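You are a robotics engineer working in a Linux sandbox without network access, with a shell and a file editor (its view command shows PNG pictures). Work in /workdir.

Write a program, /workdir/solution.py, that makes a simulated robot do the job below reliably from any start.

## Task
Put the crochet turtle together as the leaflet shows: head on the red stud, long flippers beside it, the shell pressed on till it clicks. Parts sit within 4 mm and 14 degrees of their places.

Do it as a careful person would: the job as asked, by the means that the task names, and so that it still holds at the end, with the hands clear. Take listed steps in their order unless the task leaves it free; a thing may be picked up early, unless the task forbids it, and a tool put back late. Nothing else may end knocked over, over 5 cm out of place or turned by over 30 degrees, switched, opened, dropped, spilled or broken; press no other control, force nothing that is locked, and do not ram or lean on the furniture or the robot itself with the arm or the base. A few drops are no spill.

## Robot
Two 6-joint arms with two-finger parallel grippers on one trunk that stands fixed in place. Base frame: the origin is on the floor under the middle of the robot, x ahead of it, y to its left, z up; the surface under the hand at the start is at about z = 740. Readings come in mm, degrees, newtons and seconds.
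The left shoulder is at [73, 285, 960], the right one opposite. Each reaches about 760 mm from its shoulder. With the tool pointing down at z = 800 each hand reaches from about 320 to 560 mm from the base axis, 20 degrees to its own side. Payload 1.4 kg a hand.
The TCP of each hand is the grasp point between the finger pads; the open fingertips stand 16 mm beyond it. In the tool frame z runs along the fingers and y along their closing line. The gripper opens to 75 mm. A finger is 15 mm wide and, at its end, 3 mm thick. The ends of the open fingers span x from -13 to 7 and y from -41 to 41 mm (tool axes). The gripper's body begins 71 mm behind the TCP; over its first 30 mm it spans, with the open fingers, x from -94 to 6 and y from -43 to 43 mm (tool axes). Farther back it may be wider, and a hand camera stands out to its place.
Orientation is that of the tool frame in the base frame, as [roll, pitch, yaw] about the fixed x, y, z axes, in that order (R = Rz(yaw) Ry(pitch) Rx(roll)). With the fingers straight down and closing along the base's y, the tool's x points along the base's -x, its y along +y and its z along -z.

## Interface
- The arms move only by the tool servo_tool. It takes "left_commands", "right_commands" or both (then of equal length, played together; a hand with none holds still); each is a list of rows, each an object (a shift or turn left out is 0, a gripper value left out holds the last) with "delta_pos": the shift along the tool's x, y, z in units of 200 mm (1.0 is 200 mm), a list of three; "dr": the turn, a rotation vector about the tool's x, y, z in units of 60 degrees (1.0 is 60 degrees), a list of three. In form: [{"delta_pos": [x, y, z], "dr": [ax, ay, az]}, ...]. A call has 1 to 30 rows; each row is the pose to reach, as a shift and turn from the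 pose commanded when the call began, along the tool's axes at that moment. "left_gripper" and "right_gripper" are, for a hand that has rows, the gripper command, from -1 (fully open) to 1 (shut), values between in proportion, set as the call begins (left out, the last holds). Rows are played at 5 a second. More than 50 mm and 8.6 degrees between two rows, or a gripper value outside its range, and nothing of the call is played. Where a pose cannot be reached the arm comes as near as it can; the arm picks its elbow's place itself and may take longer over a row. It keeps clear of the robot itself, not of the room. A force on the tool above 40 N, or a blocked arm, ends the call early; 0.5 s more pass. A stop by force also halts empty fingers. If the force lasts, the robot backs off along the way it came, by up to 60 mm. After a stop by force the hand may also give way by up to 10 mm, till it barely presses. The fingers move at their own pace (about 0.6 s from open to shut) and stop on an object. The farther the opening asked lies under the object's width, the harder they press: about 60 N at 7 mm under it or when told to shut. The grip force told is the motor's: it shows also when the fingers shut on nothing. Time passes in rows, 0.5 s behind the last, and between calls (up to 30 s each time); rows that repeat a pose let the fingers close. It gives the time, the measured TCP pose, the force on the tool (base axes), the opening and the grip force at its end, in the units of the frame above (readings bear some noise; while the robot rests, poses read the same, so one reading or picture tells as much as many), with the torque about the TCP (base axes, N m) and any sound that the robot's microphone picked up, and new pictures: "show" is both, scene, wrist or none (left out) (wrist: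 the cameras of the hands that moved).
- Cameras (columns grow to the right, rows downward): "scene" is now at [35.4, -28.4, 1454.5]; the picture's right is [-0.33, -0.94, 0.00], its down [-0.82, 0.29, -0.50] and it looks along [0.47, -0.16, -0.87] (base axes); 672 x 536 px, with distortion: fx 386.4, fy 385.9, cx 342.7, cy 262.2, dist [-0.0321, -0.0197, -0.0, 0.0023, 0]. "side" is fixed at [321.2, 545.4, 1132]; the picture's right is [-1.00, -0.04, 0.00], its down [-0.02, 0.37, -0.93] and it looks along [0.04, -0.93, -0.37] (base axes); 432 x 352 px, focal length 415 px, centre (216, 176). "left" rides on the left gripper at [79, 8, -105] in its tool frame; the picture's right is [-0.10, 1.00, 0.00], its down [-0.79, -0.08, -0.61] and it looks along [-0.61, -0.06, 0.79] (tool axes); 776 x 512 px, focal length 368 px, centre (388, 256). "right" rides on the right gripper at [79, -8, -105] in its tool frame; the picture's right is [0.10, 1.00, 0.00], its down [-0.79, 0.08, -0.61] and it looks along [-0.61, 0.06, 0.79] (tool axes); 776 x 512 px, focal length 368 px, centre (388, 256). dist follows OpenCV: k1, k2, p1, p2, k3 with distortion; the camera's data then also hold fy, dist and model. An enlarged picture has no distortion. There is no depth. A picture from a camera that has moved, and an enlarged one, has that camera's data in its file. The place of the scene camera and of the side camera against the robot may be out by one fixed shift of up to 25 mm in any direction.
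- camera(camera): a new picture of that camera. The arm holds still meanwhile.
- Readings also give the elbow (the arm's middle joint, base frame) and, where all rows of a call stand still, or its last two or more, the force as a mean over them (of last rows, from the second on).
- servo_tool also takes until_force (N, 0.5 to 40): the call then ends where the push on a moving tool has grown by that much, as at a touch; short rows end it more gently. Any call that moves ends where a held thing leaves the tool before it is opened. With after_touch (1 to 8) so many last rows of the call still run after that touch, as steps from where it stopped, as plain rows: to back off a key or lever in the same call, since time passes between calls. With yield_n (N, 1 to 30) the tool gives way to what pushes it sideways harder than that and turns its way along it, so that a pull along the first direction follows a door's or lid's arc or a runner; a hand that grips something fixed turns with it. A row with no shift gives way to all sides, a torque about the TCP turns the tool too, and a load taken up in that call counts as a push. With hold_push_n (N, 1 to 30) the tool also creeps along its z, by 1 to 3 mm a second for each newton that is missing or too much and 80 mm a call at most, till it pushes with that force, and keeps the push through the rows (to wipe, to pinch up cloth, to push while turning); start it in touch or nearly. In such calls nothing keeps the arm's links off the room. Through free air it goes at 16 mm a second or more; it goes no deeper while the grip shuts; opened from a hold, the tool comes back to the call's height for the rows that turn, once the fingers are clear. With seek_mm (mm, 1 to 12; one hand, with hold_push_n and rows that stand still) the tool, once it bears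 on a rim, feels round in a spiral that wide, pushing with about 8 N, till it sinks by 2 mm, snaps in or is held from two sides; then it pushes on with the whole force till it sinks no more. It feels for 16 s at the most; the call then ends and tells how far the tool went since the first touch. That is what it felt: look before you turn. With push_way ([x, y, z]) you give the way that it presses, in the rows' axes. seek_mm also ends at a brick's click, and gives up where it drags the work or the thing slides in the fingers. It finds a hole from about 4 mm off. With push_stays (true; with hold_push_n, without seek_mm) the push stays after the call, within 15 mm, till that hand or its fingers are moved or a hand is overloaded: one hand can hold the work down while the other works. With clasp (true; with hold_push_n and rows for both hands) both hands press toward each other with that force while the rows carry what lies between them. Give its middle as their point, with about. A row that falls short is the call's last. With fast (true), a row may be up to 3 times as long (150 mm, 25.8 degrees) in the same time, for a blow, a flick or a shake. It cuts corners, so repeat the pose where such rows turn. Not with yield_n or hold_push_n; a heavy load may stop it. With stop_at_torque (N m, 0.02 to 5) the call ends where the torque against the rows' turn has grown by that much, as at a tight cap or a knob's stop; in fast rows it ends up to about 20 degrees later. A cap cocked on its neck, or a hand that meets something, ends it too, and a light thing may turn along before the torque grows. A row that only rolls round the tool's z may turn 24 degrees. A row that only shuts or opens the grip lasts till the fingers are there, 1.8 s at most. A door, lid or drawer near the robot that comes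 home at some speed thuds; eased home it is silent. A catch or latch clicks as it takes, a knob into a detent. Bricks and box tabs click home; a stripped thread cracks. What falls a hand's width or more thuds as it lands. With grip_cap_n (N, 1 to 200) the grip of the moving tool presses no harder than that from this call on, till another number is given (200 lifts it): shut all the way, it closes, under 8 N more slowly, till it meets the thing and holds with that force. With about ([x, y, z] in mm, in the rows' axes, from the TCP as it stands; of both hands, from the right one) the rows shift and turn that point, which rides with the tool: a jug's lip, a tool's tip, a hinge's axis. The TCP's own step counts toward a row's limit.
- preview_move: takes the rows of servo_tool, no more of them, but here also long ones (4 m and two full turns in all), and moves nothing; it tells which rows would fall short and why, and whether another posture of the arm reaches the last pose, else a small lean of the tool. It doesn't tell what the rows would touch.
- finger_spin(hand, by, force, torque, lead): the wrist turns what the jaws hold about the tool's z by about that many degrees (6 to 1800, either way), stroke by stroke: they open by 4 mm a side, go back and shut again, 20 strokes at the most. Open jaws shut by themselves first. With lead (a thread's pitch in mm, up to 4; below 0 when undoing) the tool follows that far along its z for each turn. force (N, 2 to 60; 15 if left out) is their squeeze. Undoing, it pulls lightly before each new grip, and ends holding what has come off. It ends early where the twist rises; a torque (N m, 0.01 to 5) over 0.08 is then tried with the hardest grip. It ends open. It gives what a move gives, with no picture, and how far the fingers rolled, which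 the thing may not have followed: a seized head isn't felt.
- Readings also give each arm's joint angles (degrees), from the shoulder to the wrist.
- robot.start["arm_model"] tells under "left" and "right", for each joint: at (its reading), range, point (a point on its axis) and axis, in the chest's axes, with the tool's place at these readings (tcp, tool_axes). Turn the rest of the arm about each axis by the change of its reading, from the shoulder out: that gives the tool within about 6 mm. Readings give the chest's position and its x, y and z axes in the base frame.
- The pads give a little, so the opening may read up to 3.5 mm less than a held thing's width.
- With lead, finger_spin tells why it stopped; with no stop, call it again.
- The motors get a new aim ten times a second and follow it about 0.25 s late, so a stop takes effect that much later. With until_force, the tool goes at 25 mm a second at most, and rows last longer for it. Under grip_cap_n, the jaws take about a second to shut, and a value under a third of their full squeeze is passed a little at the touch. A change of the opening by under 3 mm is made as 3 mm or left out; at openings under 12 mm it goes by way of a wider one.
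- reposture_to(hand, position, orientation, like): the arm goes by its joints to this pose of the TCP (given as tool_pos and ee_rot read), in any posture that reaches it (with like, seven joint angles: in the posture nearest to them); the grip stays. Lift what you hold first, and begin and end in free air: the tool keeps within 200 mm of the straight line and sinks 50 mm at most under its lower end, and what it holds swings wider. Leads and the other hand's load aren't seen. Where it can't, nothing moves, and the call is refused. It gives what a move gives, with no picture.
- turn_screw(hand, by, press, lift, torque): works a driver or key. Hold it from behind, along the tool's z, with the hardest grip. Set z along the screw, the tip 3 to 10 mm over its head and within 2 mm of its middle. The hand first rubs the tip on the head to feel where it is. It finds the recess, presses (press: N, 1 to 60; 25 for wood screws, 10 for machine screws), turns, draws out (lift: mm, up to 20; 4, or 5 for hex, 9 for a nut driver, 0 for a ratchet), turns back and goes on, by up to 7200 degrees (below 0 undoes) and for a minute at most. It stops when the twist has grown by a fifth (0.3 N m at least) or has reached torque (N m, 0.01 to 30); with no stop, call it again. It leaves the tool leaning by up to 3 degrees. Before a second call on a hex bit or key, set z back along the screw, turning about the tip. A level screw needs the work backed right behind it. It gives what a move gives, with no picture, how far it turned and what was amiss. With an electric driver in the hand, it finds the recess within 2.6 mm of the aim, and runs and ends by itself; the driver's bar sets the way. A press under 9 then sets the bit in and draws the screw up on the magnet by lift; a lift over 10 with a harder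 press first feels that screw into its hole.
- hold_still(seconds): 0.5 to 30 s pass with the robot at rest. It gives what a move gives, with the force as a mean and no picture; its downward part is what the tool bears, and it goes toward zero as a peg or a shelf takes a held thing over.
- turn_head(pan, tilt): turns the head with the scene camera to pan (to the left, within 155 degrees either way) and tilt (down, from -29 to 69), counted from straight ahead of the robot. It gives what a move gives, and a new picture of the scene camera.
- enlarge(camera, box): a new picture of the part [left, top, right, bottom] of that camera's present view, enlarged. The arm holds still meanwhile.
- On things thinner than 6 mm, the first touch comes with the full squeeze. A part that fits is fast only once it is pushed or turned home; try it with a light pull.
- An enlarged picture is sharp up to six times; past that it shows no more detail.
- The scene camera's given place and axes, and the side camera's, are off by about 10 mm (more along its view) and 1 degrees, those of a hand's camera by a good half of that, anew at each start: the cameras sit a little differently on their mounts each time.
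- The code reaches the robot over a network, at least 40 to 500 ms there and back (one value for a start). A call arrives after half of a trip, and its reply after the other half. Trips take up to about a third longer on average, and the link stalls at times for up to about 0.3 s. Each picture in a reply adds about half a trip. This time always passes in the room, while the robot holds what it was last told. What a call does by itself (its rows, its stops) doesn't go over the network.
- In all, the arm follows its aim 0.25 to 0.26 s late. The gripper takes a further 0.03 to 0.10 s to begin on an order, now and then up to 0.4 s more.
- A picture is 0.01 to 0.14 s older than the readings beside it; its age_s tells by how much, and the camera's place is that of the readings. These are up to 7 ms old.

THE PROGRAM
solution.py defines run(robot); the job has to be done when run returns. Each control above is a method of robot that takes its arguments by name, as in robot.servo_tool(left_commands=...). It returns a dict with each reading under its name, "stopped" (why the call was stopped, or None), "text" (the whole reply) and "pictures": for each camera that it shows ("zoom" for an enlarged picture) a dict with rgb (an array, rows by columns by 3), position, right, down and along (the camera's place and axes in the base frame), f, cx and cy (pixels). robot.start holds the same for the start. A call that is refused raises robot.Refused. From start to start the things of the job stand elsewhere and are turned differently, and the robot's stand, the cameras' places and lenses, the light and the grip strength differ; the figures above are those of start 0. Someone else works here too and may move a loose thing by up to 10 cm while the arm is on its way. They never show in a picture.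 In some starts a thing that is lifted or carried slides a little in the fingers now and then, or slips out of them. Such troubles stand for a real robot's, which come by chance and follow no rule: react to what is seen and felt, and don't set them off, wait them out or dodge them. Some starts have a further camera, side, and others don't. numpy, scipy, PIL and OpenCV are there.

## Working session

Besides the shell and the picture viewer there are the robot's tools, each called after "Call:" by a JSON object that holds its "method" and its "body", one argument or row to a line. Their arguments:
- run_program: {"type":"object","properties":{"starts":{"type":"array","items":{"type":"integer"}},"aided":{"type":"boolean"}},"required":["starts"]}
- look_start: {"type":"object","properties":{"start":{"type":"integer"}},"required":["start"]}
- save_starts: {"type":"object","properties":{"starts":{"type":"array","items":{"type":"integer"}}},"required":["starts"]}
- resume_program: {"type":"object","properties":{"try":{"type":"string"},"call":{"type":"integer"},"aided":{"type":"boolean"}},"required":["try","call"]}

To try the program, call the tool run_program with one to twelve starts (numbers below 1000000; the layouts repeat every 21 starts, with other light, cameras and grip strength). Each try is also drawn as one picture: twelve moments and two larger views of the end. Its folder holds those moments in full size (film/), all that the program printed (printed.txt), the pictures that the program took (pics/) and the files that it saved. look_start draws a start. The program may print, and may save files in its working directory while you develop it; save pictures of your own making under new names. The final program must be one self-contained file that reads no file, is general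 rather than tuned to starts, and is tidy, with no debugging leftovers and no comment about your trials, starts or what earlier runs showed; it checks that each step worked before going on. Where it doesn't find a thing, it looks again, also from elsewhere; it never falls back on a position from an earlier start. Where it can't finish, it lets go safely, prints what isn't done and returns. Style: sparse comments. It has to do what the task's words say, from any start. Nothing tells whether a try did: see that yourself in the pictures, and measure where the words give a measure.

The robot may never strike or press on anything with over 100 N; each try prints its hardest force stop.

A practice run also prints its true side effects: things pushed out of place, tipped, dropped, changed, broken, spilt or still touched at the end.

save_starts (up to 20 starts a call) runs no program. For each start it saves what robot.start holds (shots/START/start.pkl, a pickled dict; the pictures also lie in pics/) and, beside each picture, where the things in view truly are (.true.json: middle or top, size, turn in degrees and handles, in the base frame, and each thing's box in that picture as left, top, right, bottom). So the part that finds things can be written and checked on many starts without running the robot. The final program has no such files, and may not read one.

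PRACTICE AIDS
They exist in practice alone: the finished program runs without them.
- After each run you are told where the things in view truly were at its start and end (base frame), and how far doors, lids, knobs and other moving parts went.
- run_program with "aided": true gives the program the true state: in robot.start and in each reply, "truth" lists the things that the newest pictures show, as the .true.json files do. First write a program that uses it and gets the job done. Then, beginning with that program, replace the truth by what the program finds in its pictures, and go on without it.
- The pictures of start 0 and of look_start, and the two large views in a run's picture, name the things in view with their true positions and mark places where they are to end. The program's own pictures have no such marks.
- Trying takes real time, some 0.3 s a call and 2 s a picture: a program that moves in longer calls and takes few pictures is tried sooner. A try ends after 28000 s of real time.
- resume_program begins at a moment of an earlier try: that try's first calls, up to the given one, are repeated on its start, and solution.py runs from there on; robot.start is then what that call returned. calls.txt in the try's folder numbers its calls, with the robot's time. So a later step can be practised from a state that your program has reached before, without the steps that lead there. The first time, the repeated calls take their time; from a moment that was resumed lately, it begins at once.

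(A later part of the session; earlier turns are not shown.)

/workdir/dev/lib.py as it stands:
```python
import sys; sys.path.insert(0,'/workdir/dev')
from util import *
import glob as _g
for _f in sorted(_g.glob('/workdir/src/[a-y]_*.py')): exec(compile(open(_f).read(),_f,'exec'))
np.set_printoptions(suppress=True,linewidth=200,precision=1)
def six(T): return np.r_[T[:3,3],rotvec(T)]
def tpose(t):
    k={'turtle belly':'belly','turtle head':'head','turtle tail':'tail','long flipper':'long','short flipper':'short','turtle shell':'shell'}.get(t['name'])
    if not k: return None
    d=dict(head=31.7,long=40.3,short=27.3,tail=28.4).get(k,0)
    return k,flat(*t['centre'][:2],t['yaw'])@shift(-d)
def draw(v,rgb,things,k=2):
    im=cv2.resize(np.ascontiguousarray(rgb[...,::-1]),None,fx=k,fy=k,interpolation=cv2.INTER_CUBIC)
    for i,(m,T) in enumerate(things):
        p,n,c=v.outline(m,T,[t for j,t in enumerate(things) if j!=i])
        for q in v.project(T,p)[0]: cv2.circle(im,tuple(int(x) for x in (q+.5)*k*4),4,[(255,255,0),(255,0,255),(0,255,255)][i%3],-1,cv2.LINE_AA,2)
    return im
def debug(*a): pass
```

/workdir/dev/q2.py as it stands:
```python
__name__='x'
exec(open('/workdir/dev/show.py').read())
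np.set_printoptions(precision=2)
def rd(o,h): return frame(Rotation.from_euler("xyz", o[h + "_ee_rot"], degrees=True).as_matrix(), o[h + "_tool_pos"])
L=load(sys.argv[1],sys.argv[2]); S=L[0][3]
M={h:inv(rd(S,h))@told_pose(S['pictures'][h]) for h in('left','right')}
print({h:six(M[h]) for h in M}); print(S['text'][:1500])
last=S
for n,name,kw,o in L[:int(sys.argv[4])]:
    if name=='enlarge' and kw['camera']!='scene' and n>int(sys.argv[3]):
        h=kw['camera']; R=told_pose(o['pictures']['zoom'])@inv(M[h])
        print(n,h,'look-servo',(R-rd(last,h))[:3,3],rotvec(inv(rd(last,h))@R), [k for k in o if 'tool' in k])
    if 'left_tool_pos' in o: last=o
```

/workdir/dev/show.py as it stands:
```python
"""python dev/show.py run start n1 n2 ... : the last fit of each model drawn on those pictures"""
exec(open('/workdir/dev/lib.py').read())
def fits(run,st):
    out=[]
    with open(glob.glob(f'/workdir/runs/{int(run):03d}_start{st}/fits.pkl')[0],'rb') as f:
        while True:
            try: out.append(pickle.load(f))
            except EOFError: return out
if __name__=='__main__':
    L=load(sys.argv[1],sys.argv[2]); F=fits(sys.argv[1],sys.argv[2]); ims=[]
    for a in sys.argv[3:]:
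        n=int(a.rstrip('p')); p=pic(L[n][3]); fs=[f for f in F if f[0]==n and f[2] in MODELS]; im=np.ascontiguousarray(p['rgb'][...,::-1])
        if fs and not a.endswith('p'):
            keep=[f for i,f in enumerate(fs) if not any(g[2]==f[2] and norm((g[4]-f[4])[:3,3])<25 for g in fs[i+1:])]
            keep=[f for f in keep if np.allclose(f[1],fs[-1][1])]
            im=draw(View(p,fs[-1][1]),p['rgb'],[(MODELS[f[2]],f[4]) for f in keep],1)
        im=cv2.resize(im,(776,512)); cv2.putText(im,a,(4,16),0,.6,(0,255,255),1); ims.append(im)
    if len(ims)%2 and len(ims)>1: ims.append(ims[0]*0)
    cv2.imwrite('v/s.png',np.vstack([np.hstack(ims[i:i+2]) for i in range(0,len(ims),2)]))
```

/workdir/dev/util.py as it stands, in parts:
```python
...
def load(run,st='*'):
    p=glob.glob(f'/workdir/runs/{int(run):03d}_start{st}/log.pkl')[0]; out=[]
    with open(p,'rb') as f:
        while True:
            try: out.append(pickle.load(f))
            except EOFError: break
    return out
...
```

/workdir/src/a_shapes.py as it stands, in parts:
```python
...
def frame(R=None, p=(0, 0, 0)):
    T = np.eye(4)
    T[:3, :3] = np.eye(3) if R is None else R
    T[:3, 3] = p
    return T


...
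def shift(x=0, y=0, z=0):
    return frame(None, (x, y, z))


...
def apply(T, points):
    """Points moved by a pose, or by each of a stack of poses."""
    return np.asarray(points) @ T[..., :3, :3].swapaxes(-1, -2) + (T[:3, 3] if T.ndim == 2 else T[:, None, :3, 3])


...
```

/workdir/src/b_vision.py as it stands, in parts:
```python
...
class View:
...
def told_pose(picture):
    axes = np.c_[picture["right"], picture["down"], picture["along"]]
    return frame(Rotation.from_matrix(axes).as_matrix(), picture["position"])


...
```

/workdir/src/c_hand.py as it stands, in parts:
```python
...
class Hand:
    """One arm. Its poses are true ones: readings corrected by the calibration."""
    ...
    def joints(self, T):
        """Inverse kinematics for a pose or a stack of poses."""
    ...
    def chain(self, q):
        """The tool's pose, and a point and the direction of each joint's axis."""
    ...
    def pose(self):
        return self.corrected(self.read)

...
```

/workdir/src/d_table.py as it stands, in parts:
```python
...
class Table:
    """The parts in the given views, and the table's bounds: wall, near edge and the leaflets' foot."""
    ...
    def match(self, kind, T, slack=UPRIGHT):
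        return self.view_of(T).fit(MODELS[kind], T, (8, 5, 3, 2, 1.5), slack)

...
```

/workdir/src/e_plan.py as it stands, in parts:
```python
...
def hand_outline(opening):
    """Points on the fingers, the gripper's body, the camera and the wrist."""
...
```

```bash
cd /workdir && for s in 24 28 31; do echo == $s; grep -E 'MOVE|Trouble|MISSED|SHORT|inspect|closed|finished|Not done' runs/014_start$s/printed.txt | cut -c1-150; done; echo == 22;  grep -E 'MOVE|Trouble|MISSED|SHORT' runs/014_start22/printed.txt | cut -c1-150 | head -40
```

```text
== 24
[14] MOVE right ('belly', 0, 0, 0) [ 384. -120.] -32 None
Trouble: the belly isn't where it was seen
[20] MOVE right ('long', 180, 0, 0) [ 359. -323.] -120 None
[40] MOVE right ('belly', 20, 0, 0) [ 384. -140.] -40 None
[60] MOVE right ('head', 180, 0, 0) [ 309. -296.] 90 None
[79] MOVE right ('head', 0, 0, 0) [ 382.6 -140. ] -35 ('head', 0)
[103]  inspect ('head', 0) 0.73 0.41 [-0.   0.2 -0.5  0.7 -0.2 -1.4]
[106] MOVE right ('long', 0, 0, 0) [ 380.4 -140.3] -35 ('long', 54)
[144]  MISSED
[170]  inspect ('long', 54) 0.74 0.58 [-1.  -0.3  1.5  0.8  1.  -0.4]
[174] MOVE left ('long', 180, 0, 0) [328.  54.] 120 None
[195] MOVE right ('long', 0, 0, 0) [ 380.4 -140.7] -35 ('long', -54)
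[226]  inspect ('long', -54) 0.69 0.71 [-0.6  0.   1.8  0.3  1.7 -0.5]
[229] MOVE right ('short', 0, 0, 0) [ 382.2 -139.4] -34 ('short', 130)
[258]  inspect ('short', 130) 0.77 0.73 [-0.6 -0.7  1.4  0.8  0.5 -0.8]
[261] MOVE left ('short', 0, 0, 0) [ 382.1 -138.3] -34 ('short', -130)
[296]  inspect ('short', -130) 0.79 0.66 [-0.7  0.9  1.5  0.2  0.4 -1.2]
[300] MOVE left ('tail', 180, 0, 0) [461.  31.] 150 None
[321] MOVE right ('tail', 0, 0, 0) [ 387.  -140.1] -34 ('tail', 180)
[352]  inspect ('tail', 180) 0.65 0.73 [-0.5 -0.4 -0.1  0.6 -0.4 -0.3]
[356] MOVE right ('shell', 0, 0, 0) [ 387.2 -139.6] 30 shell
[360]  inspect ('head', 0) 0.61 0.53 [-0.5 -0.2 -1.1 -0.8  0.1 -1.8]
[360]  inspect ('long', 54) 0.61 0.65 [-2.  -0.4  1.  -0.4  0.1 -0.9]
[360]  inspect ('long', -54) 0.61 0.77 [-0.7 -0.7  2.1  0.4  1.7 -1.3]
[360]  inspect ('short', 130) 0.61 0.79 [-0.2 -0.   0.5  0.2 -0.7 -1.4]
[360]  inspect ('short', -130) 0.61 0.62 [-0.1  0.7  0.4 -1.1 -0.3 -0.9]
[360]  inspect ('tail', 180) 0.61 0.78 [-0.7  0.2  0.2  1.  -0.9 -0.3]
[387]  closed 0.63 0.75 [-0.1 -0.5 22.9  0.3  0.3 64.9]
The turtle is finished.
== 28
[14] MOVE right ('belly', 20, 0, 0) [386.  40.] 80 None
[40] MOVE right ('head', 0, -30, 0) [357. 158.] 60 None
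[64] MOVE left ('head', 0, 0, 0) [383.6  37. ] 80 ('head', 0)
[100]  inspect ('head', 0) 0.77 0.48 [ 0.1 -0.5 -0.6  0.2  0.4  0.4]
[103] MOVE right ('long', 0, 0, 0) [385.2  36. ] 79 ('long', 54)
[128]  inspect ('long', 54) 0.81 0.64 [-0.1 -0.5  0.3  0.7  1.6 -1. ]
[132] MOVE left ('long', 0, 15, 0) [532. 131.] 90 None
[155] MOVE left ('long', 0, 0, 0) [382.8  33.4] 78 ('long', -54)
[197]  inspect ('long', -54) 0.74 0.57 [-0.7 -0.1  2.2 -0.4  0.9  0.3]
[201] MOVE left ('short', 180, -15, 0) [528. 127.] 90 None
[224] MOVE left ('short', 0, 0, 0) [379.   30.7] 78 ('short', 130)
[274]  MISSED
[307]  MISSED
[341]  MISSED
Trouble: the short didn't slip into its place
[354] MOVE left ('short', 0, 0, 0) [376.5  30.9] 77 ('short', 130)
[403]  MISSED
[436]  MISSED
[470]  MISSED
Trouble: the short didn't slip into its place
[484] MOVE left ('short', 0, 0, 0) [375.5  30.1] 77 ('short', 130)
[533]  MISSED
[567]  inspect ('short', 130) 0.77 0.58 [-1.2 -0.3  0.8  0.2  1.2  0.6]
[571] MOVE right ('short', 0, 0, 0) [375.8  30.8] 76 ('short', -130)
[600]  inspect ('short', -130) 0.86 0.75 [-0.8  0.5  0.4  0.4  0.2 -0.6]
[604] MOVE right ('tail', 180, -30, 0) [374. 227.] -120 None
[627] MOVE left ('tail', 0, 0, 0) [380.1  34.9] 76 ('tail', 180)
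[674]  MISSED
[708]  MISSED
[745]  MISSED
Trouble: the tail didn't slip into its place
[757] MOVE left ('tail', 0, 0, 0) [377.   37.7] 75 ('tail', 180)
[793]  inspect ('tail', 180) 0.72 0.68 [-0.6  0.6  0.7  0.3  0.1  0.4]
[797] MOVE right ('shell', 100, 15, 0) [ 474. -171.] 0 None
[817] MOVE right ('shell', 20, 0, 0) [377.9  38.3] 110 shell
[822]  inspect ('head', 0) 0.69 0.52 [-1.   0.2 -0.2 -0.4 -0.1  5.8]
[822]  inspect ('long', 54) 0.69 0.61 [-1.9 -0.2  1.   0.5  0.8  5.9]
[822]  inspect ('long', -54) 0.69 0.80 [-0.9 -1.3  2.1  0.7  1.4  1.4]
[822]  inspect ('short', 130) 0.69 0.69 [-0.4  0.9  0.3 -0.5 -1.4  6.5]
[822]  inspect ('short', -130) 0.69 0.81 [ 0.8  0.1  0.2 -0.1 -0.2  1. ]
[822]  inspect ('tail', 180) 0.69 0.76 [-0.2  0.8 -0.3  1.7 -0.4  0.1]
[862]  MISSED
[887]  closed 0.67 0.51 [ 1.3 -1.  23.1  1.5  1.2 42.8]
The turtle is finished.
== 31
[14] MOVE right ('belly', 160, 0, 0) [ 384. -120.] 136 None
[34] MOVE right ('head', 180, 0, 0) [ 284. -394.] 60 None
Trouble: the right arm was stopped: stopped in row 6 (right hand): the arm was blocked; the commanded pose is now the measured one
[46] MOVE right ('head', 180, -15, 0) [ 280. -394.] 90 None
[66] MOVE right ('head', 0, 0, 0) [ 381.2 -123.2] 135 ('head', 0)
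[96]  inspect ('head', 0) 0.73 0.42 [ 0.4 -0.2 -0.5  0.4  0.1 -0.3]
[99] MOVE right ('short', 0, 0, 0) [228. -69.] 60 None
[122] MOVE right ('long', 180, 0, 0) [378.  81.] -30 None
[145] MOVE left ('long', 0, 0, 0) [ 380.1 -124.3] 135 ('long', 54)
Trouble: the long isn't where it was seen
[153] MOVE left ('long', 0, 0, 0) [ 383.2 -122.7] 135 ('long', 54)
[204]  MISSED
[239]  MISSED
[274]  MISSED
Trouble: the long didn't slip into its place
[286] MOVE left ('long', 0, 0, 0) [ 385.8 -120.9] 134 ('long', 54)
[335]  MISSED
[372]  MISSED
[400]  inspect ('long', 54) 0.74 0.77 [-1.2 -0.2  1.4  1.   1.   0.5]
[405] MOVE right ('long', 0, 0, 0) [ 389.  -118.7] 133 ('long', -54)
[434]  inspect ('long', -54) 0.74 0.80 [ 0.2 -0.4  0.4 -0.3  0.6  0.4]
[437] MOVE right ('short', 0, 0, 0) [ 389.1 -118.1] 132 ('short', 130)
[465]  inspect ('short', 130) 0.81 0.77 [ 0.4 -0.5 -0.6 -0.6 -0.1 -0.3]
[468] MOVE right ('short', 0, 0, 0) [ 389.2 -118.1] 133 ('short', -130)
[506]  inspect ('short', -130) 0.80 0.68 [-0.3 -0.2  0.9  0.   0.4 -0.3]
[509] MOVE left ('tail', 0, 0, 0) [361. 110.] -60 None
[529] MOVE right ('tail', 0, 0, 0) [ 390.8 -117. ] 132 ('tail', 180)
[570]  inspect ('tail', 180) 0.82 0.86 [-1.4 -0.6  1.1 -0.7  0.9 -0.2]
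[573] MOVE right ('shell', 0, 0, 0) [ 389.  -115.9] 30 shell
[577]  inspect ('head', 0) 0.67 0.64 [-0.9  0.2 -0.3  0.5 -0.3  5.8]
[577]  inspect ('long', 54) 0.67 0.66 [-0.7  0.4  1.2  0.7 -0.9  2.6]
[577]  inspect ('long', -54) 0.67 0.76 [-0.5 -0.3 -0.3  1.9 -0.1 -0.4]
[577]  inspect ('short', 130) 0.67 0.81 [ 0.4  0.2 -0.4 -1.7 -0.5  2.1]
[577]  inspect ('short', -130) 0.67 0.76 [-0.5 -0.8  0.9 -0.3 -0.1 -0.4]
[577]  inspect ('tail', 180) 0.67 0.89 [-1.  -0.7  0.4 -1.6  0.1  0.1]
[613]  closed 0.56 0.65 [  0.    0.7  23.4   0.4   0.4 -95.9]
The turtle is finished.
== 22
[14] MOVE right ('belly', 60, 0, 0) [416. -40.] -80 None
[34] MOVE right ('head', 0, 0, 0) [417.7 -38.7] -82 ('head', 0)
Trouble: the head isn't where it was seen
[40] MOVE right ('head', 0, 0, 0) [417.8 -38.8] -82 ('head', 0)
[77] MOVE right ('long', 0, 0, 0) [417.5 -40.8] -82 ('long', 54)
[117] MOVE right ('short', 180, 0, 0) [266. -13.] -90 None
[136] MOVE right ('long', 0, 0, 0) [289.  39.] 60 None
[158] MOVE left ('long', 0, 0, 0) [418.2 -41. ] -83 ('long', -54)
[208]  MISSED
[245]  MISSED
[272]  MISSED
Trouble: the long didn't slip into its place
[284] MOVE left ('long', 0, 0, 0) [421.8 -42.3] -83 ('long', -54)
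[332]  MISSED
[363]  MISSED
[398]  MISSED
Trouble: the long didn't slip into its place
[410] MOVE left ('long', 0, 0, 0) [424.5 -33.5] -90 ('long', -54)
[455]  MISSED
[487]  MISSED
[519]  MISSED
Trouble: the long didn't slip into its place
[531] MOVE left ('long', 180, 0, 0) [303.  60.] 60 None
[554] MOVE left ('long', 180, 0, 0) [282.  62.] 60 None
[575] MOVE left ('long', 180, 0, 0) [332.  87.] 60 None
[596] MOVE left ('long', 180, 0, 0) [309.  87.] 60 None
[619] MOVE left ('long', 180, 0, 0) [311. 114.] -120 None
[641] MOVE left ('long', 180, 0, 0) [336. 114.] 60 None
[662] MOVE left ('long', 180, 0, 0) [336. 112.] -120 None
[686] MOVE left ('long', 180, 0, 0) [336. 114.] 60 None
[710] MOVE left ('long', 180, 0, 0) [336. 114.] -120 None
[732] MOVE left ('long', 180, 0, 0) [336. 114.] 60 None
[754] MOVE left ('long', 180, 0, 0) [336. 114.] -120 None
[776] MOVE left ('long', 180, 0, 0) [336. 114.] 60 None
[796] MOVE left ('long', 180, 0, 0) [336. 114.] -120 None
[819] MOVE left ('long', 180, 0, 0) [361. 139.] 60 None
[840] MOVE left ('long', 180, 0, 0) [361. 139.] -120 None
[861] MOVE left ('long', 180, 0, 0) [361. 139.] 90 None
[885] MOVE left ('long', 180, 0, 0) [361. 139.] -120 None
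[907] MOVE left ('long', 180, 0, 0) [361. 139.] 60 None
```

```bash
cd /workdir && export OMP_NUM_THREADS=1 OPENBLAS_NUM_THREADS=1 && python dev/q2.py 14 28 600 900 | tail -32; tail -5 runs/014_start28/calls.txt | cut -c1-200; tail -2 runs/014_start24/calls.txt | cut -c1-200
```

```text
749 left look-servo [ 2.48  1.83 -0.39] [-0.01  0.04  0.07] []
759 left look-servo [ 2.49  1.63 -0.02] [-0.1  -0.05  0.04] []
761 left look-servo [ 2.53  1.66 -0.06] [-0.04 -0.02  0.02] []
767 left look-servo [ 2.49  1.9  -0.17] [-0.07 -0.03  0.03] []
770 left look-servo [ 2.11  1.55 -0.53] [-0.02  0.    0.04] []
774 left look-servo [ 0.99  1.18 -0.1 ] [ 0.01 -0.01  0.19] []
776 left look-servo [ 2.09  2.07 -0.06] [-0.03 -0.02 -0.02] []
779 left look-servo [ 1.79  1.98 -0.32] [-0.07  0.01  0.09] []
784 left look-servo [ 2.23  1.81 -0.45] [-0.06 -0.   -0.03] []
787 left look-servo [ 2.25  1.99 -0.04] [-0.03 -0.03 -0.03] []
789 left look-servo [ 2.38  1.75 -0.44] [-0.01 -0.04  0.07] []
793 left look-servo [ 2.    1.74 -0.2 ] [-0.02  0.02  0.02] []
799 right look-servo [ 0.74 -0.67 -0.17] [-0.02  0.03 -0.05] []
801 right look-servo [ 0.69 -1.63 -0.45] [-0.19  0.09  0.03] []
806 right look-servo [ 0.76 -0.04  0.03] [-0.07  0.07 -0.06] []
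809 right look-servo [ 0.97 -0.02 -0.03] [-0.05  0.06 -0.01] []
820 right look-servo [ 1.03  0.35 -0.27] [-0.06  0.08 -0.07] []
822 right look-servo [ 0.84  0.6  -0.32] [-0.03  0.04 -0.02] []
824 right look-servo [ 0.21 -0.43  0.12] [-0.07  0.02 -0.03] []
826 right look-servo [-0.04  0.04 -0.14] [-0.01  0.   -0.05] []
835 right look-servo [ 0.2  -0.19 -0.21] [ 0.   -0.06 -0.02] []
838 right look-servo [ 0.77  0.25 -0.41] [-0.1   0.11 -0.05] []
842 right look-servo [ 0.76  0.23 -0.15] [-0.15  0.11 -0.03] []
847 right look-servo [ 0.93  0.18 -0.25] [-0.08  0.04 -0.06] []
852 right look-servo [ 0.97  0.37 -0.21] [-0.04  0.01 -0.04] []
857 right look-servo [ 1.1   0.23 -0.06] [-0.1   0.02 -0.09] []
862 right look-servo [ 0.85  0.2  -0.4 ] [-0.12  0.03 -0.05] []
866 right look-servo [ 0.74  0.34 -0.26] [-0.01  0.07 -0.08] []
869 right look-servo [ 0.92  0.09 -0.17] [-0.07  0.08 -0.05] []
871 right look-servo [ 0.92  0.4  -0.16] [-0.04  0.08 -0.07] []
876 right look-servo [ 0.76  0.23 -0.35] [-0.05  0.08 -0.03] []
887 right look-servo [ 0.87  0.44 -0.18] [-0.05 -0.01 -0.05] []
885 1106.8 s servo_tool
886 1108.8 s servo_tool
887 1108.9 s enlarge
888 1115.2 s servo_tool
889 1116.2 s servo_tool
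387 576.8 s enlarge
388 581.1 s servo_tool
```

```bash
cd /workdir && export OMP_NUM_THREADS=1 OPENBLAS_NUM_THREADS=1 && sed -n 1,60p runs/014_start31/printed.txt | cut -c1-300 | grep -A22 '^\[34\] survey'; cat > dev/q3.py <<'E'
__name__='x'
exec(open('/workdir/dev/show.py').read())
L=load(sys.argv[1],sys.argv[2])
for n,name,kw,o in L[int(sys.argv[3]):int(sys.argv[4])+1]:
    h='left' if 'left_commands' in kw else 'right'
    if name=='servo_tool': print(n,h,len(kw[h+'_commands']),o[h+'_tool_pos'],o[h+'_ee_rot'],o[h+'_ft_force'],o[h+'_joint angles'],o[h+'_elbow'],o[h+'_opening'],o['stopped'])
    else: print(n,name,kw)
E
python dev/q3.py 14 31 34 56; python dev/show.py 14 31 36 38 33p 45p
```

```text
[34] survey [('belly', [387.0, -123.0], 135), ('shell', [495.0, -333.0], 0), ('long', [385.0, -247.0], -158), ('long', [266.0, 34.0], 90), ('short', [249.0, -116.0], -16), ('short', [332.0, 3.0], 97), ('tail', [379.0, 167.0], -35), ('head', [256.0, -470.0], 98)] []
[34] MOVE right ('head', 180, 0, 0) [ 284. -394.] 60 None
[34]  travel right 1 0 20
[36]  sight right head 0.73 [-0.5 10.7  3.3  0.2 -0.   0.6] z 3.3
[38]  sight right head 0.84 [-0.1  0.6 -0.6  0.2  0.2 -0. ] z 2.2
Trouble: the right arm was stopped: stopped in row 6 (right hand): the arm was blocked; the commanded pose is now the measured one
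[42]  travel right 3 0 30
[46] survey [('belly', [384.0, -123.0], 135), ('shell', [492.0, -333.0], 0), ('long', [382.0, -247.0], -158), ('short', [329.0, 2.0], 97), ('short', [246.0, -117.0], -16), ('long', [263.0, 34.0], 90), ('head', [253.0, -471.0], 98), ('tail', [376.0, 167.0], -35)] []
[46] MOVE right ('head', 180, -15, 0) [ 280. -394.] 90 None
[46]  travel right 1 0 14
[48]  sight right head 0.67 [0.8 9.5 2.6 0.4 0.8 0.3] z 2.6
[50]  sight right head 0.69 [ 0.4 -0.2 -0.1 -0.1  0.3  0.2] z 1.8
[54]  at grasp [ 0.4 -0.5  0.5  0.1 -0.4 -0.1] [-0.2, 0.9, 1.1]
[55]  gripped 40.9 [ 1.1  0.1  0.5 -0.2 -0.3 -0.3]
[57]  load 0.64 [ 1.1 -0.9 -1.2 -1.1 -1.6  0.7] 40.9
[57]  travel right 1 0 15
[59]  load 0.65 [-0.2 -0.1 -0.1 -0.5 -0.  -0.1] 40.9
[61]  set down [-0.6 -1.7  0.5 -0.   0.1  0. ] [-0.4, -1.1, 1.6]
[63]  travel right 1 0 30
[66] survey [('belly', [381.0, -123.0], 135), ('shell', [490.0, -333.0], 0), ('head', [276.0, -396.0], 90), ('long', [260.0, 34.0], 90), ('long', [379.0, -247.0], -157), ('short', [327.0, 2.0], 97), ('short', [243.0, -117.0], -16), ('tail', [373.0, 167.0], -35)] []
[66] MOVE right ('head', 0, 0, 0) [ 381.2 -123.2] 135 ('head', 0)
[66]  travel right 1 0 16
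[68]  sight right head 0.66 [-1.2  2.1 -0.4 -0.5  0.8 -0.1] z -0.4
34 enlarge {'camera': 'scene', 'box': [86, 182, 385, 421]}
35 right 17 [245.7, -418.6, 819.6] [179.6, -1.6, 98.8] [0.9, 0.7, -0.4] [-41.0, 9.2, 0.0, 134.5, 37.2, 88.6, 40.1] [107.0, -341.0, 1221.0] 56.8 None
36 enlarge {'camera': 'right', 'box': [173, 35, 639, 342]}
37 right 4 [242.7, -421.4, 800.2] [179.3, -1.2, 98.7] [0.4, 0.8, 0.8] [-41.9, 12.0, 0.0, 136.8, 31.6, 88.7, 39.4] [116.1, -349.9, 1218.1] 56.8 None
38 enlarge {'camera': 'right', 'box': [204, 107, 556, 339]}
39 right 3 [241.6, -422.3, 796.6] [179.0, -0.8, 99.0] [0.0, 2.1, 2.0] [-42.2, 12.3, 0.0, 137.7, 30.1, 88.7, 38.8] [116.0, -351.1, 1217.8] 56.8 None
40 right 3 [236.2, -420.4, 794.1] [179.4, -1.2, 98.6] [0.4, 0.6, 0.4] [-42.7, 12.3, 0.0, 138.5, 29.8, 88.8, 38.6] [116.0, -352.0, 1217.9] 56.8 None
41 right 6 [235.5, -419.2, 773.5] [179.5, -1.6, 99.3] [0.8, 0.1, -0.1] [-42.7, 16.6, 0.0, 139.8, 24.5, 88.6, 38.0] [130.1, -365.0, 1213.0] 56.8 stopped in row 6 (right hand): the arm was blocked; the commanded pose is now the measured one
42 right 2 [235.6, -419.2, 773.4] [179.4, -1.6, 99.3] [0.4, 0.1, -0.4] [-42.7, 16.7, 0.0, 139.8, 24.5, 88.6, 38.0] [130.1, -365.0, 1213.0] 56.8 None
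43 right 3 [235.4, -418.6, 794.6] [179.6, -1.9, 99.3] [-0.6, 0.9, -1.4] [-42.6, 12.4, 0.0, 138.3, 30.5, 88.6, 38.1] [117.0, -351.9, 1218.0] 56.8 None
44 right 18 [326.1, -297.3, 1129.0] [178.2, 49.2, 179.6] [0.0, -0.7, -1.3] [-0.6, -28.3, 0.0, 101.9, 57.2, 88.1, -0.1] [-45.0, -299.1, 1192.1] 74.6 None
45 enlarge {'camera': 'scene', 'box': [332, 145, 629, 382]}
46 enlarge {'camera': 'scene', 'box': [86, 182, 385, 421]}
47 right 16 [245.3, -405.3, 822.3] [179.5, 13.2, 99.0] [-0.3, 0.7, 1.1] [-30.8, -3.1, 0.0, 145.2, 29.1, 99.8, 49.4] [65.1, -302.9, 1223.9] 56.8 None
48 enlarge {'camera': 'right', 'box': [178, 24, 608, 308]}
49 right 5 [235.0, -407.6, 793.0] [180.0, 13.5, 98.3] [0.9, -0.2, 0.0] [-32.4, 1.3, 0.0, 149.9, 19.9, 100.2, 48.5] [82.0, -314.0, 1224.1] 56.8 None
50 enlarge {'camera': 'right', 'box': [235, 124, 547, 330]}
51 right 2 [234.1, -408.5, 791.4] [-179.8, 13.4, 98.3] [-0.4, 0.8, 0.8] [-32.7, 1.8, 0.0, 149.9, 19.6, 100.2, 48.2] [84.1, -314.8, 1223.9] 56.8 None
52 right 6 [239.2, -416.5, 768.9] [-180.0, 13.9, 99.2] [-0.1, 0.5, 1.2] [-33.6, 8.6, 0.0, 150.4, 11.5, 100.2, 46.3] [110.0, -333.1, 1221.0] 56.8 None
53 right 3 [237.6, -417.3, 766.5] [-180.0, 14.0, 99.3] [0.8, 0.6, 0.1] [-33.9, 9.0, 0.0, 150.7, 10.6, 100.2, 45.9] [111.0, -334.0, 1220.8] 56.8 None
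54 right 2 [236.4, -416.6, 764.7] [-179.9, 13.9, 99.3] [-0.2, 0.9, 1.1] [-33.9, 9.4, 0.0, 151.1, 9.9, 100.2, 45.9] [112.3, -335.0, 1220.0] 56.8 None
55 right 7 [236.9, -415.8, 764.5] [179.9, 13.8, 99.5] [1.0, -1.4, 2.0] [-33.9, 9.4, 0.0, 151.1, 9.8, 99.9, 45.8] [113.1, -335.2, 1220.1] 40.9 None
56 right 6 [231.9, -407.8, 787.4] [-180.0, 13.5, 99.5] [-0.8, -1.7, -1.7] [-32.9, 2.1, 0.0, 151.0, 17.7, 99.9, 46.9] [85.1, -316.0, 1223.8] 40.9 None
```

View /workdir/v/s.png

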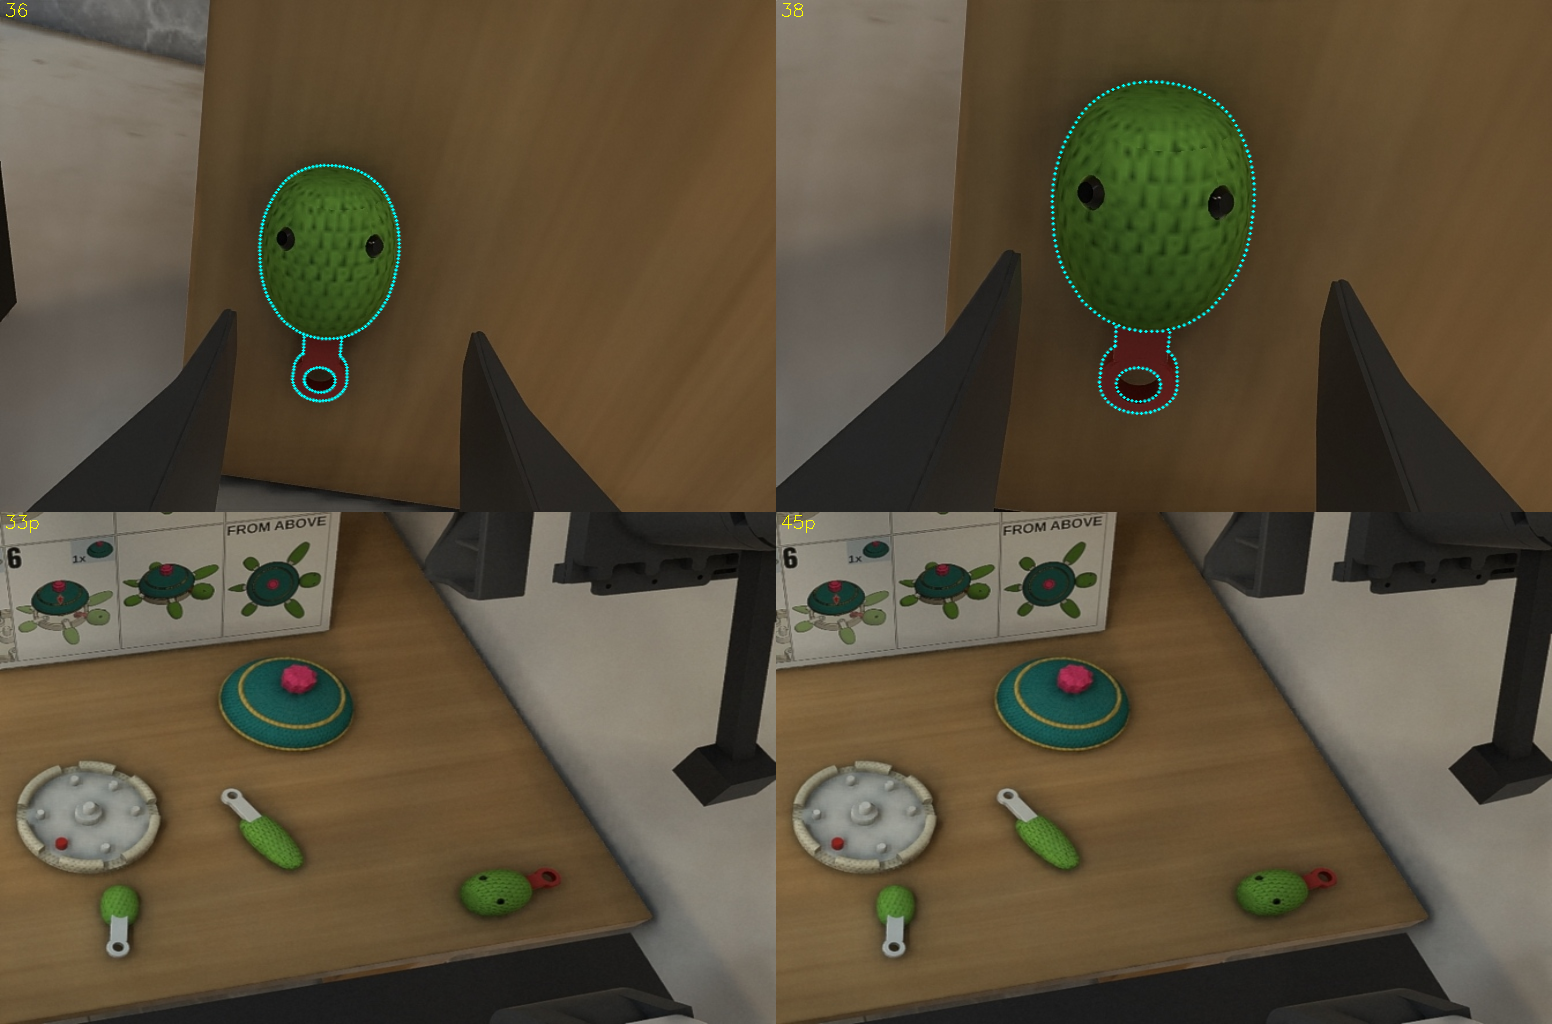

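```bash
cd /workdir && export OMP_NUM_THREADS=1 OPENBLAS_NUM_THREADS=1 && cat > dev/q4.py <<'E'
__name__='x'
exec(open('/workdir/dev/show.py').read())
def rd(o,h): return frame(Rotation.from_euler("xyz", o[h + "_ee_rot"], degrees=True).as_matrix(), o[h + "_tool_pos"])
L=load(14,31); F=fits(14,31)
vs=[]
for n in (33,34):
    p=pic(L[n][3]); vs.append(View(p,told_pose(p)))
A=[f for f in F if f[0]==34][0][1]; print('anchor',min(((A-v.pose)[:3,3] for v in vs),key=norm))
a=min(((A-v.pose)[:3,3] for v in vs),key=norm)
vs=[View(pic(L[n][3]),shift(*a)@told_pose(pic(L[n][3]))) for n in (33,34)]
t=Table(vs,[]); print('wall',t.wall,'near',t.near,[(p.kind,p.pose[:2,3]) for p in t.loose if p.kind=='head'])
for f in F:
    if f[0] in (36,38): print(f[0],f[2],f[4][:3,3],'cam',f[1][:3,3])
T=rd(L[41][3],'right'); P=apply(T,hand_outline(57)); print(P[P[:,1].argsort()[:4]])
print(L[41][3]['text'][:1200]); print(L[41][2]); print(L[40][2])
E
python dev/q4.py; ls runs/014_start31 runs/014_start31/film | head -30; ls shots/10 shots/10/pics; python -c "
import json;d=json.load(open('shots/10/pics/000_scene.true.json'));print(d)" | cut -c1-1800
```

```text
anchor [17.   1.7 -2.2]
wall -534.0 near 194.0 [('head', array([ 256.1, -472.1]))]
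36 head [ 245.1 -472.8  743. ] cam [ 225.6 -339.5  927. ]
36 head [ 245.1 -472.5  743.3] cam [ 225.6 -339.5  927. ]
38 head [ 243.4 -471.7  742.2] cam [ 221.  -340.4  906.7]
[[ 220.4 -521.6  936.5]
 [ 208.  -520.5  827.5]
 [ 250.5 -513.6  827.9]
 [ 250.5 -513.6  827.9]]
time: 89.4
left_tool_pos: [331.2, 299.5, 1130.5]
left_ee_rot: [179.8, 49.8, 179.8]
left_ft_force: [0.4, 0.2, -0.3]
left_torque: [-0.02, -0.02, -0.04]
left_opening: 74.9
left_finger_force: 0.1
left_joint angles: [0.2, -27.8, 0.0, 101.7, 56.2, 90.2, 0.0]
left_elbow: [-43.0, 300.0, 1194.0]
right_tool_pos: [235.5, -419.2, 773.5]
right_ee_rot: [179.5, -1.6, 99.3]
right_ft_force: [0.8, 0.1, -0.1]
right_torque: [0.02, 0.0, -0.02]
right_opening: 56.8
right_finger_force: 0.0
right_joint angles: [-42.7, 16.6, 0.0, 139.8, 24.5, 88.6, 38.0]
right_elbow: [130.1, -365.0, 1213.0]
right joints allow a turn about the tool's z of: [40.0, -170.0]
the right forearm leant on something, up to 15 N
chest position: [-0.1, -0.0, 960.1]
chest axes: [[1.0, 0.0, 0.0], [0.0, 1.0, 0.0], [0.0, 0.0, 1.0]]
head pan, tilt: [-10.0, 60.0]
stops so far: 1
stopped in row 6 (right hand): the arm was blocked; the commanded pose is now the measured one
{'right_commands': [{'delta_pos': [-0.0014418295778585843, 0.0009829232090946506, 0.02433012437672005], 'dr': [0.00028296478373028805, 0.001209859915360698, -0.0013838700133353386]}, {'delta_pos': [-0.002883905368401827, 0.0019664667602208395, 0.04865870478926979], 'dr': [0.0005646154505293822, 0.0024200144558396432, -0.002767112245487809]}, {'delta_pos': [-0.004326228720937024, 0.0029506327236875052, 0.0729857432545407], 'dr': [0.0008449520967188048, 0.003630462820073251, -0.0041497255078325745]}, {'delta_pos': [-0.005768800978505908, 0.003935423168111924, 0.09731124179264782], 'dr': [0.0011239748185362774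, 0.004841204206055926, -0.00553170861179331]}, {'delta_pos': [-0.007211623477883222, 0.004920840160412752, 0.12163520242691163], 'dr': [0.0014016837121363067, 0.0060522378111357395, -0.006913060368843862]}, {'delta_pos': [-0.007211623477883222, 0.004920840160412752, 0.12163520242691163], 'dr': [0.0014016837121363067, 0.0060522378111357395, -0.006913060368843862]}]}
{'right_commands': [{'delta_pos': [0.004164111598807097, -0.008141394595195237, 0.0032359710371412122], 'dr': [4.049094697337626e-08, -1.0843924426287265e-07, 1.393555227999635e-09]}, {'delta_pos': [0.008368068015302014, -0.016250432410682407, 0.006473212050686357], 'dr': [4.2032942424319684e-19, -2.732665085892207e-18, 1.0906874519139851e-17]}, {'delta_pos': [0.008368068015302014, -0.016250432410682407, 0.006473212050686357], 'dr': [4.2032942424319684e-19, -2.732665085892207e-18, 1.0906874519139851e-17]}]}
runs/014_start31:
calls.txt
film
film.png
fits.pkl
log.pkl
pics
printed.txt
solution.py

runs/014_start31/film:
00_0s.png
01_45s.png
02_87s.png
03_124s.png
04_182s.png
05_264s.png
06_332s.png
07_460s.png
08_632s.png
09_784s.png
10_918s.png
11_1050s.png
shots/10:
pics
start.pkl

shots/10/pics:
000_left.json
000_left.png
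000_left.true.json
000_right.json
000_right.png
000_right.true.json
000_scene.json
000_scene.png
000_scene.true.json
000_side.json
000_side.png
000_side.true.json
{'time_s': 0.0, 'things': [{'name': 'turtle belly', 'centre': [409.0, -110.0, 757.0], 'size': [120.0, 120.0, 35.0], 'yaw': -155.0, 'tilt': 0, 'foot_top_z': [740.0, 775.0], 'box': [258, 235, 316, 290]}, {'name': 'turtle head', 'centre': [241.0, -439.0, 758.0], 'size': [83.0, 42.0, 37.0], 'yaw': 97.0, 'tilt': 0, 'foot_top_z': [740.0, 777.0], 'box': [449, 255, 483, 283]}, {'name': 'turtle tail', 'centre': [401.0, 152.0, 748.0], 'size': [74.0, 21.0, 17.0], 'yaw': -35.0, 'tilt': 0, 'foot_top_z': [740.0, 757.0], 'box': [152, 299, 172, 335]}, {'name': 'long flipper', 'centre': [264.0, 78.0, 749.0], 'size': [98.0, 32.0, 19.0], 'yaw': 89.0, 'tilt': 0, 'foot_top_z': [740.0, 759.0], 'box': [194, 350, 246, 381]}, {'name': 'short flipper', 'centre': [327.0, 32.0, 750.0], 'size': [72.0, 30.0, 20.0], 'yaw': 95.0, 'tilt': 0, 'foot_top_z': [740.0, 760.0], 'box': [216, 313, 251, 339]}, {'name': 'long flipper', 'centre': [342.0, -261.0, 749.0], 'size': [98.0, 32.0, 19.0], 'yaw': -159.0, 'tilt': 0, 'foot_top_z': [740.0, 759.0], 'box': [349, 244, 387, 278]}, {'name': 'short flipper', 'centre': [269.0, -121.0, 750.0], 'size': [72.0, 30.0, 20.0], 'yaw': -16.0, 'tilt': 0, 'foot_top_z': [740.0, 760.0], 'box': [311, 301, 326, 336]}, {'name': 'turtle shell', 'centre': [488.0, -335.0, 770.0], 'size': [122.0, 119.0, 60.0], 'yaw': -178.0, 'tilt': 0, 'foot_top_z': [740.0, 800.0], 'box': [340, 183, 394, 222]}, {'name': 'leaflet', 'centre': [680.0, -202.0, 873.0], 'size': [420.0, 193.0, 265.0], 'yaw': -91.0, 'tilt': 0, 'foot_top_z': [740.0, 1005.0], 'box': [143, 36, 378, 221]}]}
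```

View /workdir/runs/014_start31/film.png

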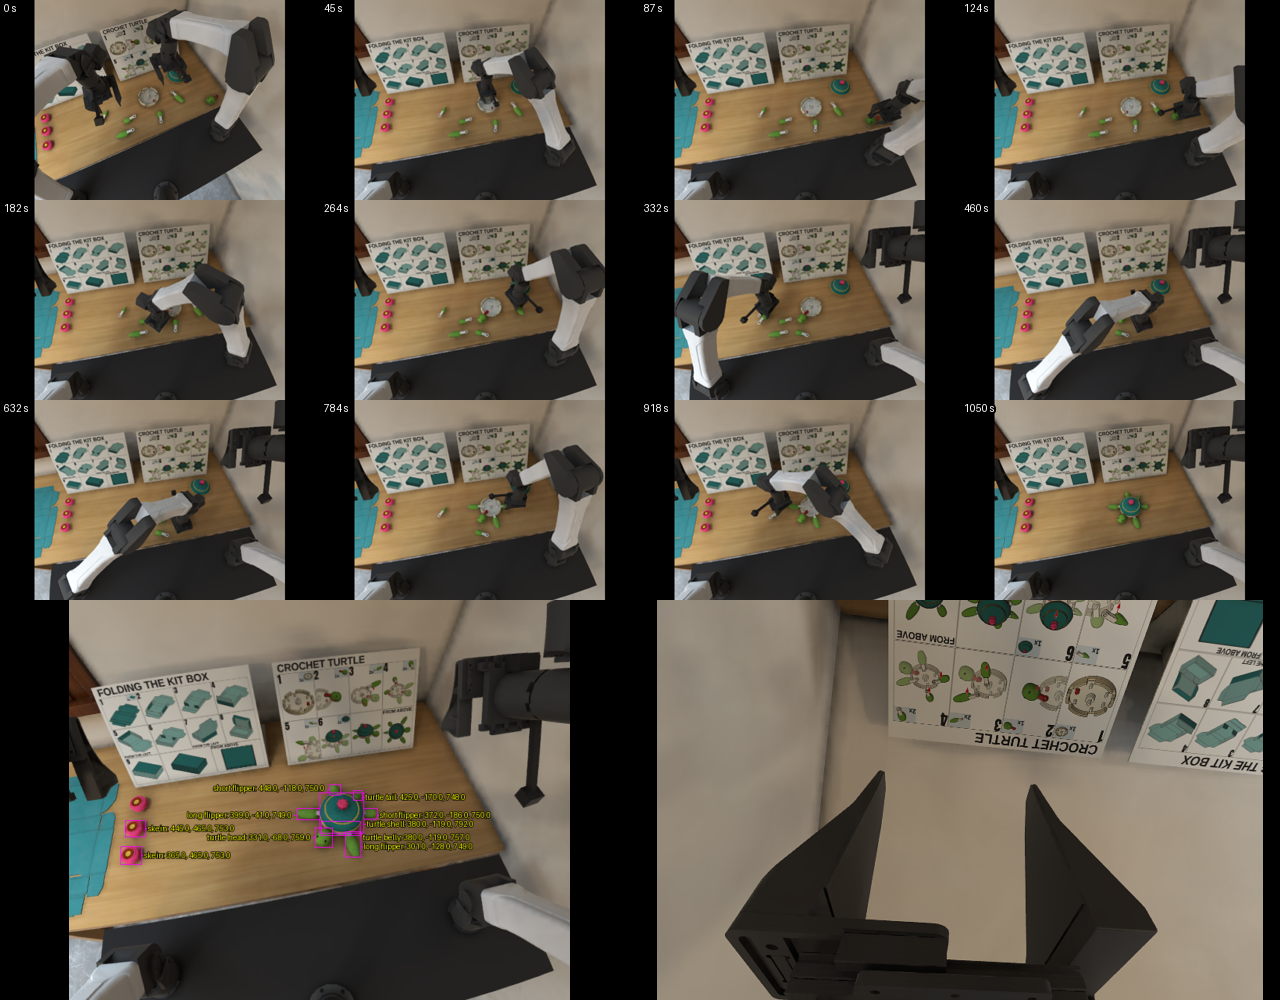

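```bash
cd /workdir && export OMP_NUM_THREADS=1 OPENBLAS_NUM_THREADS=1 && cat > dev/q5.py <<'E'
__name__='x'
exec(open('/workdir/dev/show.py').read())
import re,types,collections
def rd(o,h): return frame(Rotation.from_euler("xyz", o[h + "_ee_rot"], degrees=True).as_matrix(), o[h + "_tool_pos"])
C=collections.Counter()
for p in sorted(glob.glob('runs/*/log.pkl')):
    run,st=re.match(r'runs/(\d+)_start(\d+)',p).groups()
    if int(run)<int(sys.argv[1]): continue
    L=load(run,st)
    for n,name,kw,o in L:
        for line in o['text'].split('\n'):
            if not re.match(r'(left_|right_|time:|chest |head pan|stops so|\w+ joints allow)',line):
                k=re.sub(r'[-\d.]+','#',line)[:150]; C[k]+=1
                if 'lean' in line or 'slip' in line or 'left the' in line or 'thud' in line: print(run,st,n,line)
for k,v in C.most_common(): print(v,k)
L=load(14,31); S=dict(L[0][3]); S['pictures']={c:pic(S,c) for c in S['pictures']}
H=Hand(types.SimpleNamespace(start=S),'right')
for n in (40,41,54):
    T=rd(L[n][3],'right'); print(n,H.chain(H.joints(T))[1].round().tolist())
print(H.links,H.tip)
E
python dev/q5.py 9
```

```text
014 31 39 the right forearm leant on something, up to 6 N
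014 31 41 the right forearm leant on something, up to 15 N
1039 # times; it has an f, cx and cy of its own
24 right hand would fall short: row #, #, #, #, #, # (row #: the arm would meet the robot's body; short by # mm and # degrees; no clear posture reaches t
12 right hand would fall short: row #, #, #, #, #, #, #, #, # (row #: the arm would meet the robot's body; short by # mm and # degrees; no clear posture 
12 right hand would fall short: row #, #, #, # (row #: the arm would meet the robot's body; short by # mm and # degrees; no clear posture reaches the las
12 right hand would fall short: row #, #, #, #, # (row #: the arm would meet the robot's body; short by # mm and # degrees; no clear posture reaches the 
10 left hand would fall short: row #, #, #, #, #, # (row #: the arm would meet the robot's body; short by # mm and # degrees; no clear posture reaches th
9 right hand would fall short: row #, #, #, #, #, #, #, # (row #: the arm would meet the robot's body; short by # mm and # degrees; no clear posture rea
9 right hand would fall short: row #, #, #, #, #, #, # (row #: the arm would meet the robot's body; short by # mm and # degrees; no clear posture reache
8 taken
8 right hand would fall short: row #, #, #, #, #, #, #, #, #, #, #, # (row #: the arm would meet the robot's body; short by # mm and # degrees; no clear
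7 right hand would fall short: row #, #, #, #, #, #, #, #, #, #, #, #, # (row #: the arm would meet the robot's body; short by # mm and # degrees; no cl
6 left hand would fall short: row #, #, #, #, # (row #: the arm would meet the robot's body; short by # mm and # degrees; no clear posture reaches the l
6 left hand would fall short: row # (row #: the arm would meet the robot's body; short by # mm and # degrees; no clear posture reaches the last pose fro
6 right hand would fall short: row # (row #: the arm would meet the robot's body; short by # mm and # degrees; no clear posture reaches the last pose fr
5 heard: snap
5 left hand would fall short: row #, #, #, #, #, #, #, # (row #: the arm would meet the robot's body; short by # mm and # degrees; no clear posture reac
5 left hand would fall short: row #, #, #, #, #, #, # (row #: the arm would meet the robot's body; short by # mm and # degrees; no clear posture reaches
5 left hand would fall short: row #, #, #, # (row #: the arm would meet the robot's body; short by # mm and # degrees; no clear posture reaches the last
5 right hand would fall short: row #, #, #, #, #, #, #, #, #, #, #, #, #, #, #, # (row #: the arm would meet the robot's body; short by # mm and # degre
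5 right hand would fall short: row #, #, #, #, #, #, #, #, #, #, #, #, #, #, # (row #: the arm would meet the robot's body; short by # mm and # degrees;
4 left hand would fall short: row #, #, #, #, #, #, #, #, # (row #: the arm would meet the robot's body; short by # mm and # degrees; no clear posture r
4 right hand would fall short: row #, #, #, #, #, #, #, #, #, # (row #: the arm would meet the robot's body; short by # mm and # degrees; no clear postu
4 right hand would fall short: row #, # (row #: the arm would meet the robot's body; short by # mm and # degrees; no clear posture reaches the last pose
4 right hand would fall short: row #, #, #, #, #, #, #, #, #, #, #, #, #, # (row #: the arm would meet the robot's body; short by # mm and # degrees; no
3 left hand out of reach, approached as far as the arm can: row # (row #: joint # at its end (# is at the shoulder); short by # mm and # degrees)
3 left hand would fall short: row #, #, #, #, #, #, #, #, #, #, #, #, #, #, #, # (row #: the arm would meet the robot's body; short by # mm and # degree
3 left hand would fall short: row #, #, #, #, #, #, #, #, #, #, #, #, # (row #: the arm would meet the robot's body; short by # mm and # degrees; no cle
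3 left hand would fall short: row #, #, #, #, #, #, #, #, #, #, #, # (row #: the arm would meet the robot's body; short by # mm and # degrees; no clear 
3 right hand would fall short: row #, #, # (row #: the arm would meet the robot's body; short by # mm and # degrees; no clear posture reaches the last p
3 right hand would fall short: row #, #, #, #, #, #, #, #, #, #, # (row #: the arm can't take that pose from this posture; short by # mm and # degrees; 
2 right hand out of reach, approached as far as the arm can: row # (row #: the arm would meet the robot's body; short by # mm and # degrees)
2 left hand would fall short: row #, #, #, #, #, #, #, #, #, # (row #: the arm would meet the robot's body; short by # mm and # degrees; no clear postur
2 left hand would fall short: row #, #, #, #, #, #, #, #, #, #, #, #, #, # (row #: the arm would meet the robot's body; short by # mm and # degrees; no 
2 right hand would fall short: row #, #, #, # (row #: joint # at its end (# is at the shoulder); short by # mm and # degrees; no clear posture reaches t
2 right hand would fall short: row #, #, #, #, #, #, #, #, #, #, #, #, # (row #: the arm can't take that pose from this posture; short by # mm and # deg
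2 right hand would fall short: row #, #, #, #, #, #, #, #, #, #, # (row #: the arm would meet the robot's body; short by # mm and # degrees; no clear po
2 the right forearm leant on something, up to # N
1 right hand out of reach, approached as far as the arm can: row # (row #: joint # at its end (# is at the shoulder); short by # mm and # degrees)
1 the right tool went since the first touch: [#, #, #]
1 stopped in row # (right hand): the force on the tool passed its limit at # N (the readings are from after the stop); the commanded pose is now the mea
1 left hand would fall short: row #, #, #, #, #, #, #, #, #, #, # (row #: the arm would meet the robot's body; short by # mm and # degrees; no clear pos
1 left hand would fall short: row #, #, #, #, #, #, #, #, #, #, #, #, #, #, # (row #: the arm would meet the robot's body; short by # mm and # degrees; 
1 right hand would fall short: row #, #, #, #, #, #, #, #, #, #, # (row #: joint # at its end (# is at the shoulder); short by # mm and # degrees; no cl
1 right hand would fall short: row #, #, #, #, #, #, #, #, #, #, #, #, #, # (row #: the arm can't take that pose from this posture; short by # mm and # 
1 right hand would fall short: row #, #, #, #, #, #, #, #, #, #, #, #, #, # (row #: joint # at its end (# is at the shoulder); short by # mm and # degre
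1 right hand would fall short: row #, #, #, #, #, #, #, #, # (row #: the arm can't take that pose from this posture; short by # mm and # degrees; no cle
1 right hand would fall short: row #, #, #, #, #, #, #, #, #, # (row #: joint # at its end (# is at the shoulder); short by # mm and # degrees; no clear
1 right hand would fall short: row #, #, #, #, #, #, #, #, #, #, #, # (row #: the arm can't take that pose from this posture; short by # mm and # degree
1 right hand would fall short: row #, #, #, #, #, #, #, #, #, #, #, # (row #: joint # at its end (# is at the shoulder); short by # mm and # degrees; no
1 stopped in row # (right hand): the arm was blocked; the commanded pose is now the measured one
40 [[60.0, -300.0, 960.0], [75.0, -314.0, 960.0], [116.0, -352.0, 1218.0], [242.0, -468.0, 1033.0], [242.0, -468.0, 959.0], [242.0, -468.0, 959.0]]
41 [[60.0, -300.0, 960.0], [75.0, -314.0, 960.0], [130.0, -365.0, 1213.0], [243.0, -468.0, 1013.0], [242.0, -467.0, 938.0], [242.0, -467.0, 938.0]]
54 [[60.0, -300.0, 960.0], [76.0, -311.0, 960.0], [112.0, -335.0, 1221.0], [227.0, -412.0, 1010.0], [237.0, -419.0, 937.0], [237.0, -419.0, 937.0]]
(np.float64(263.9461687541609), np.float64(252.29122061617602), np.float64(74.04526163250416)) [ 44.   -0.  166.3]
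```

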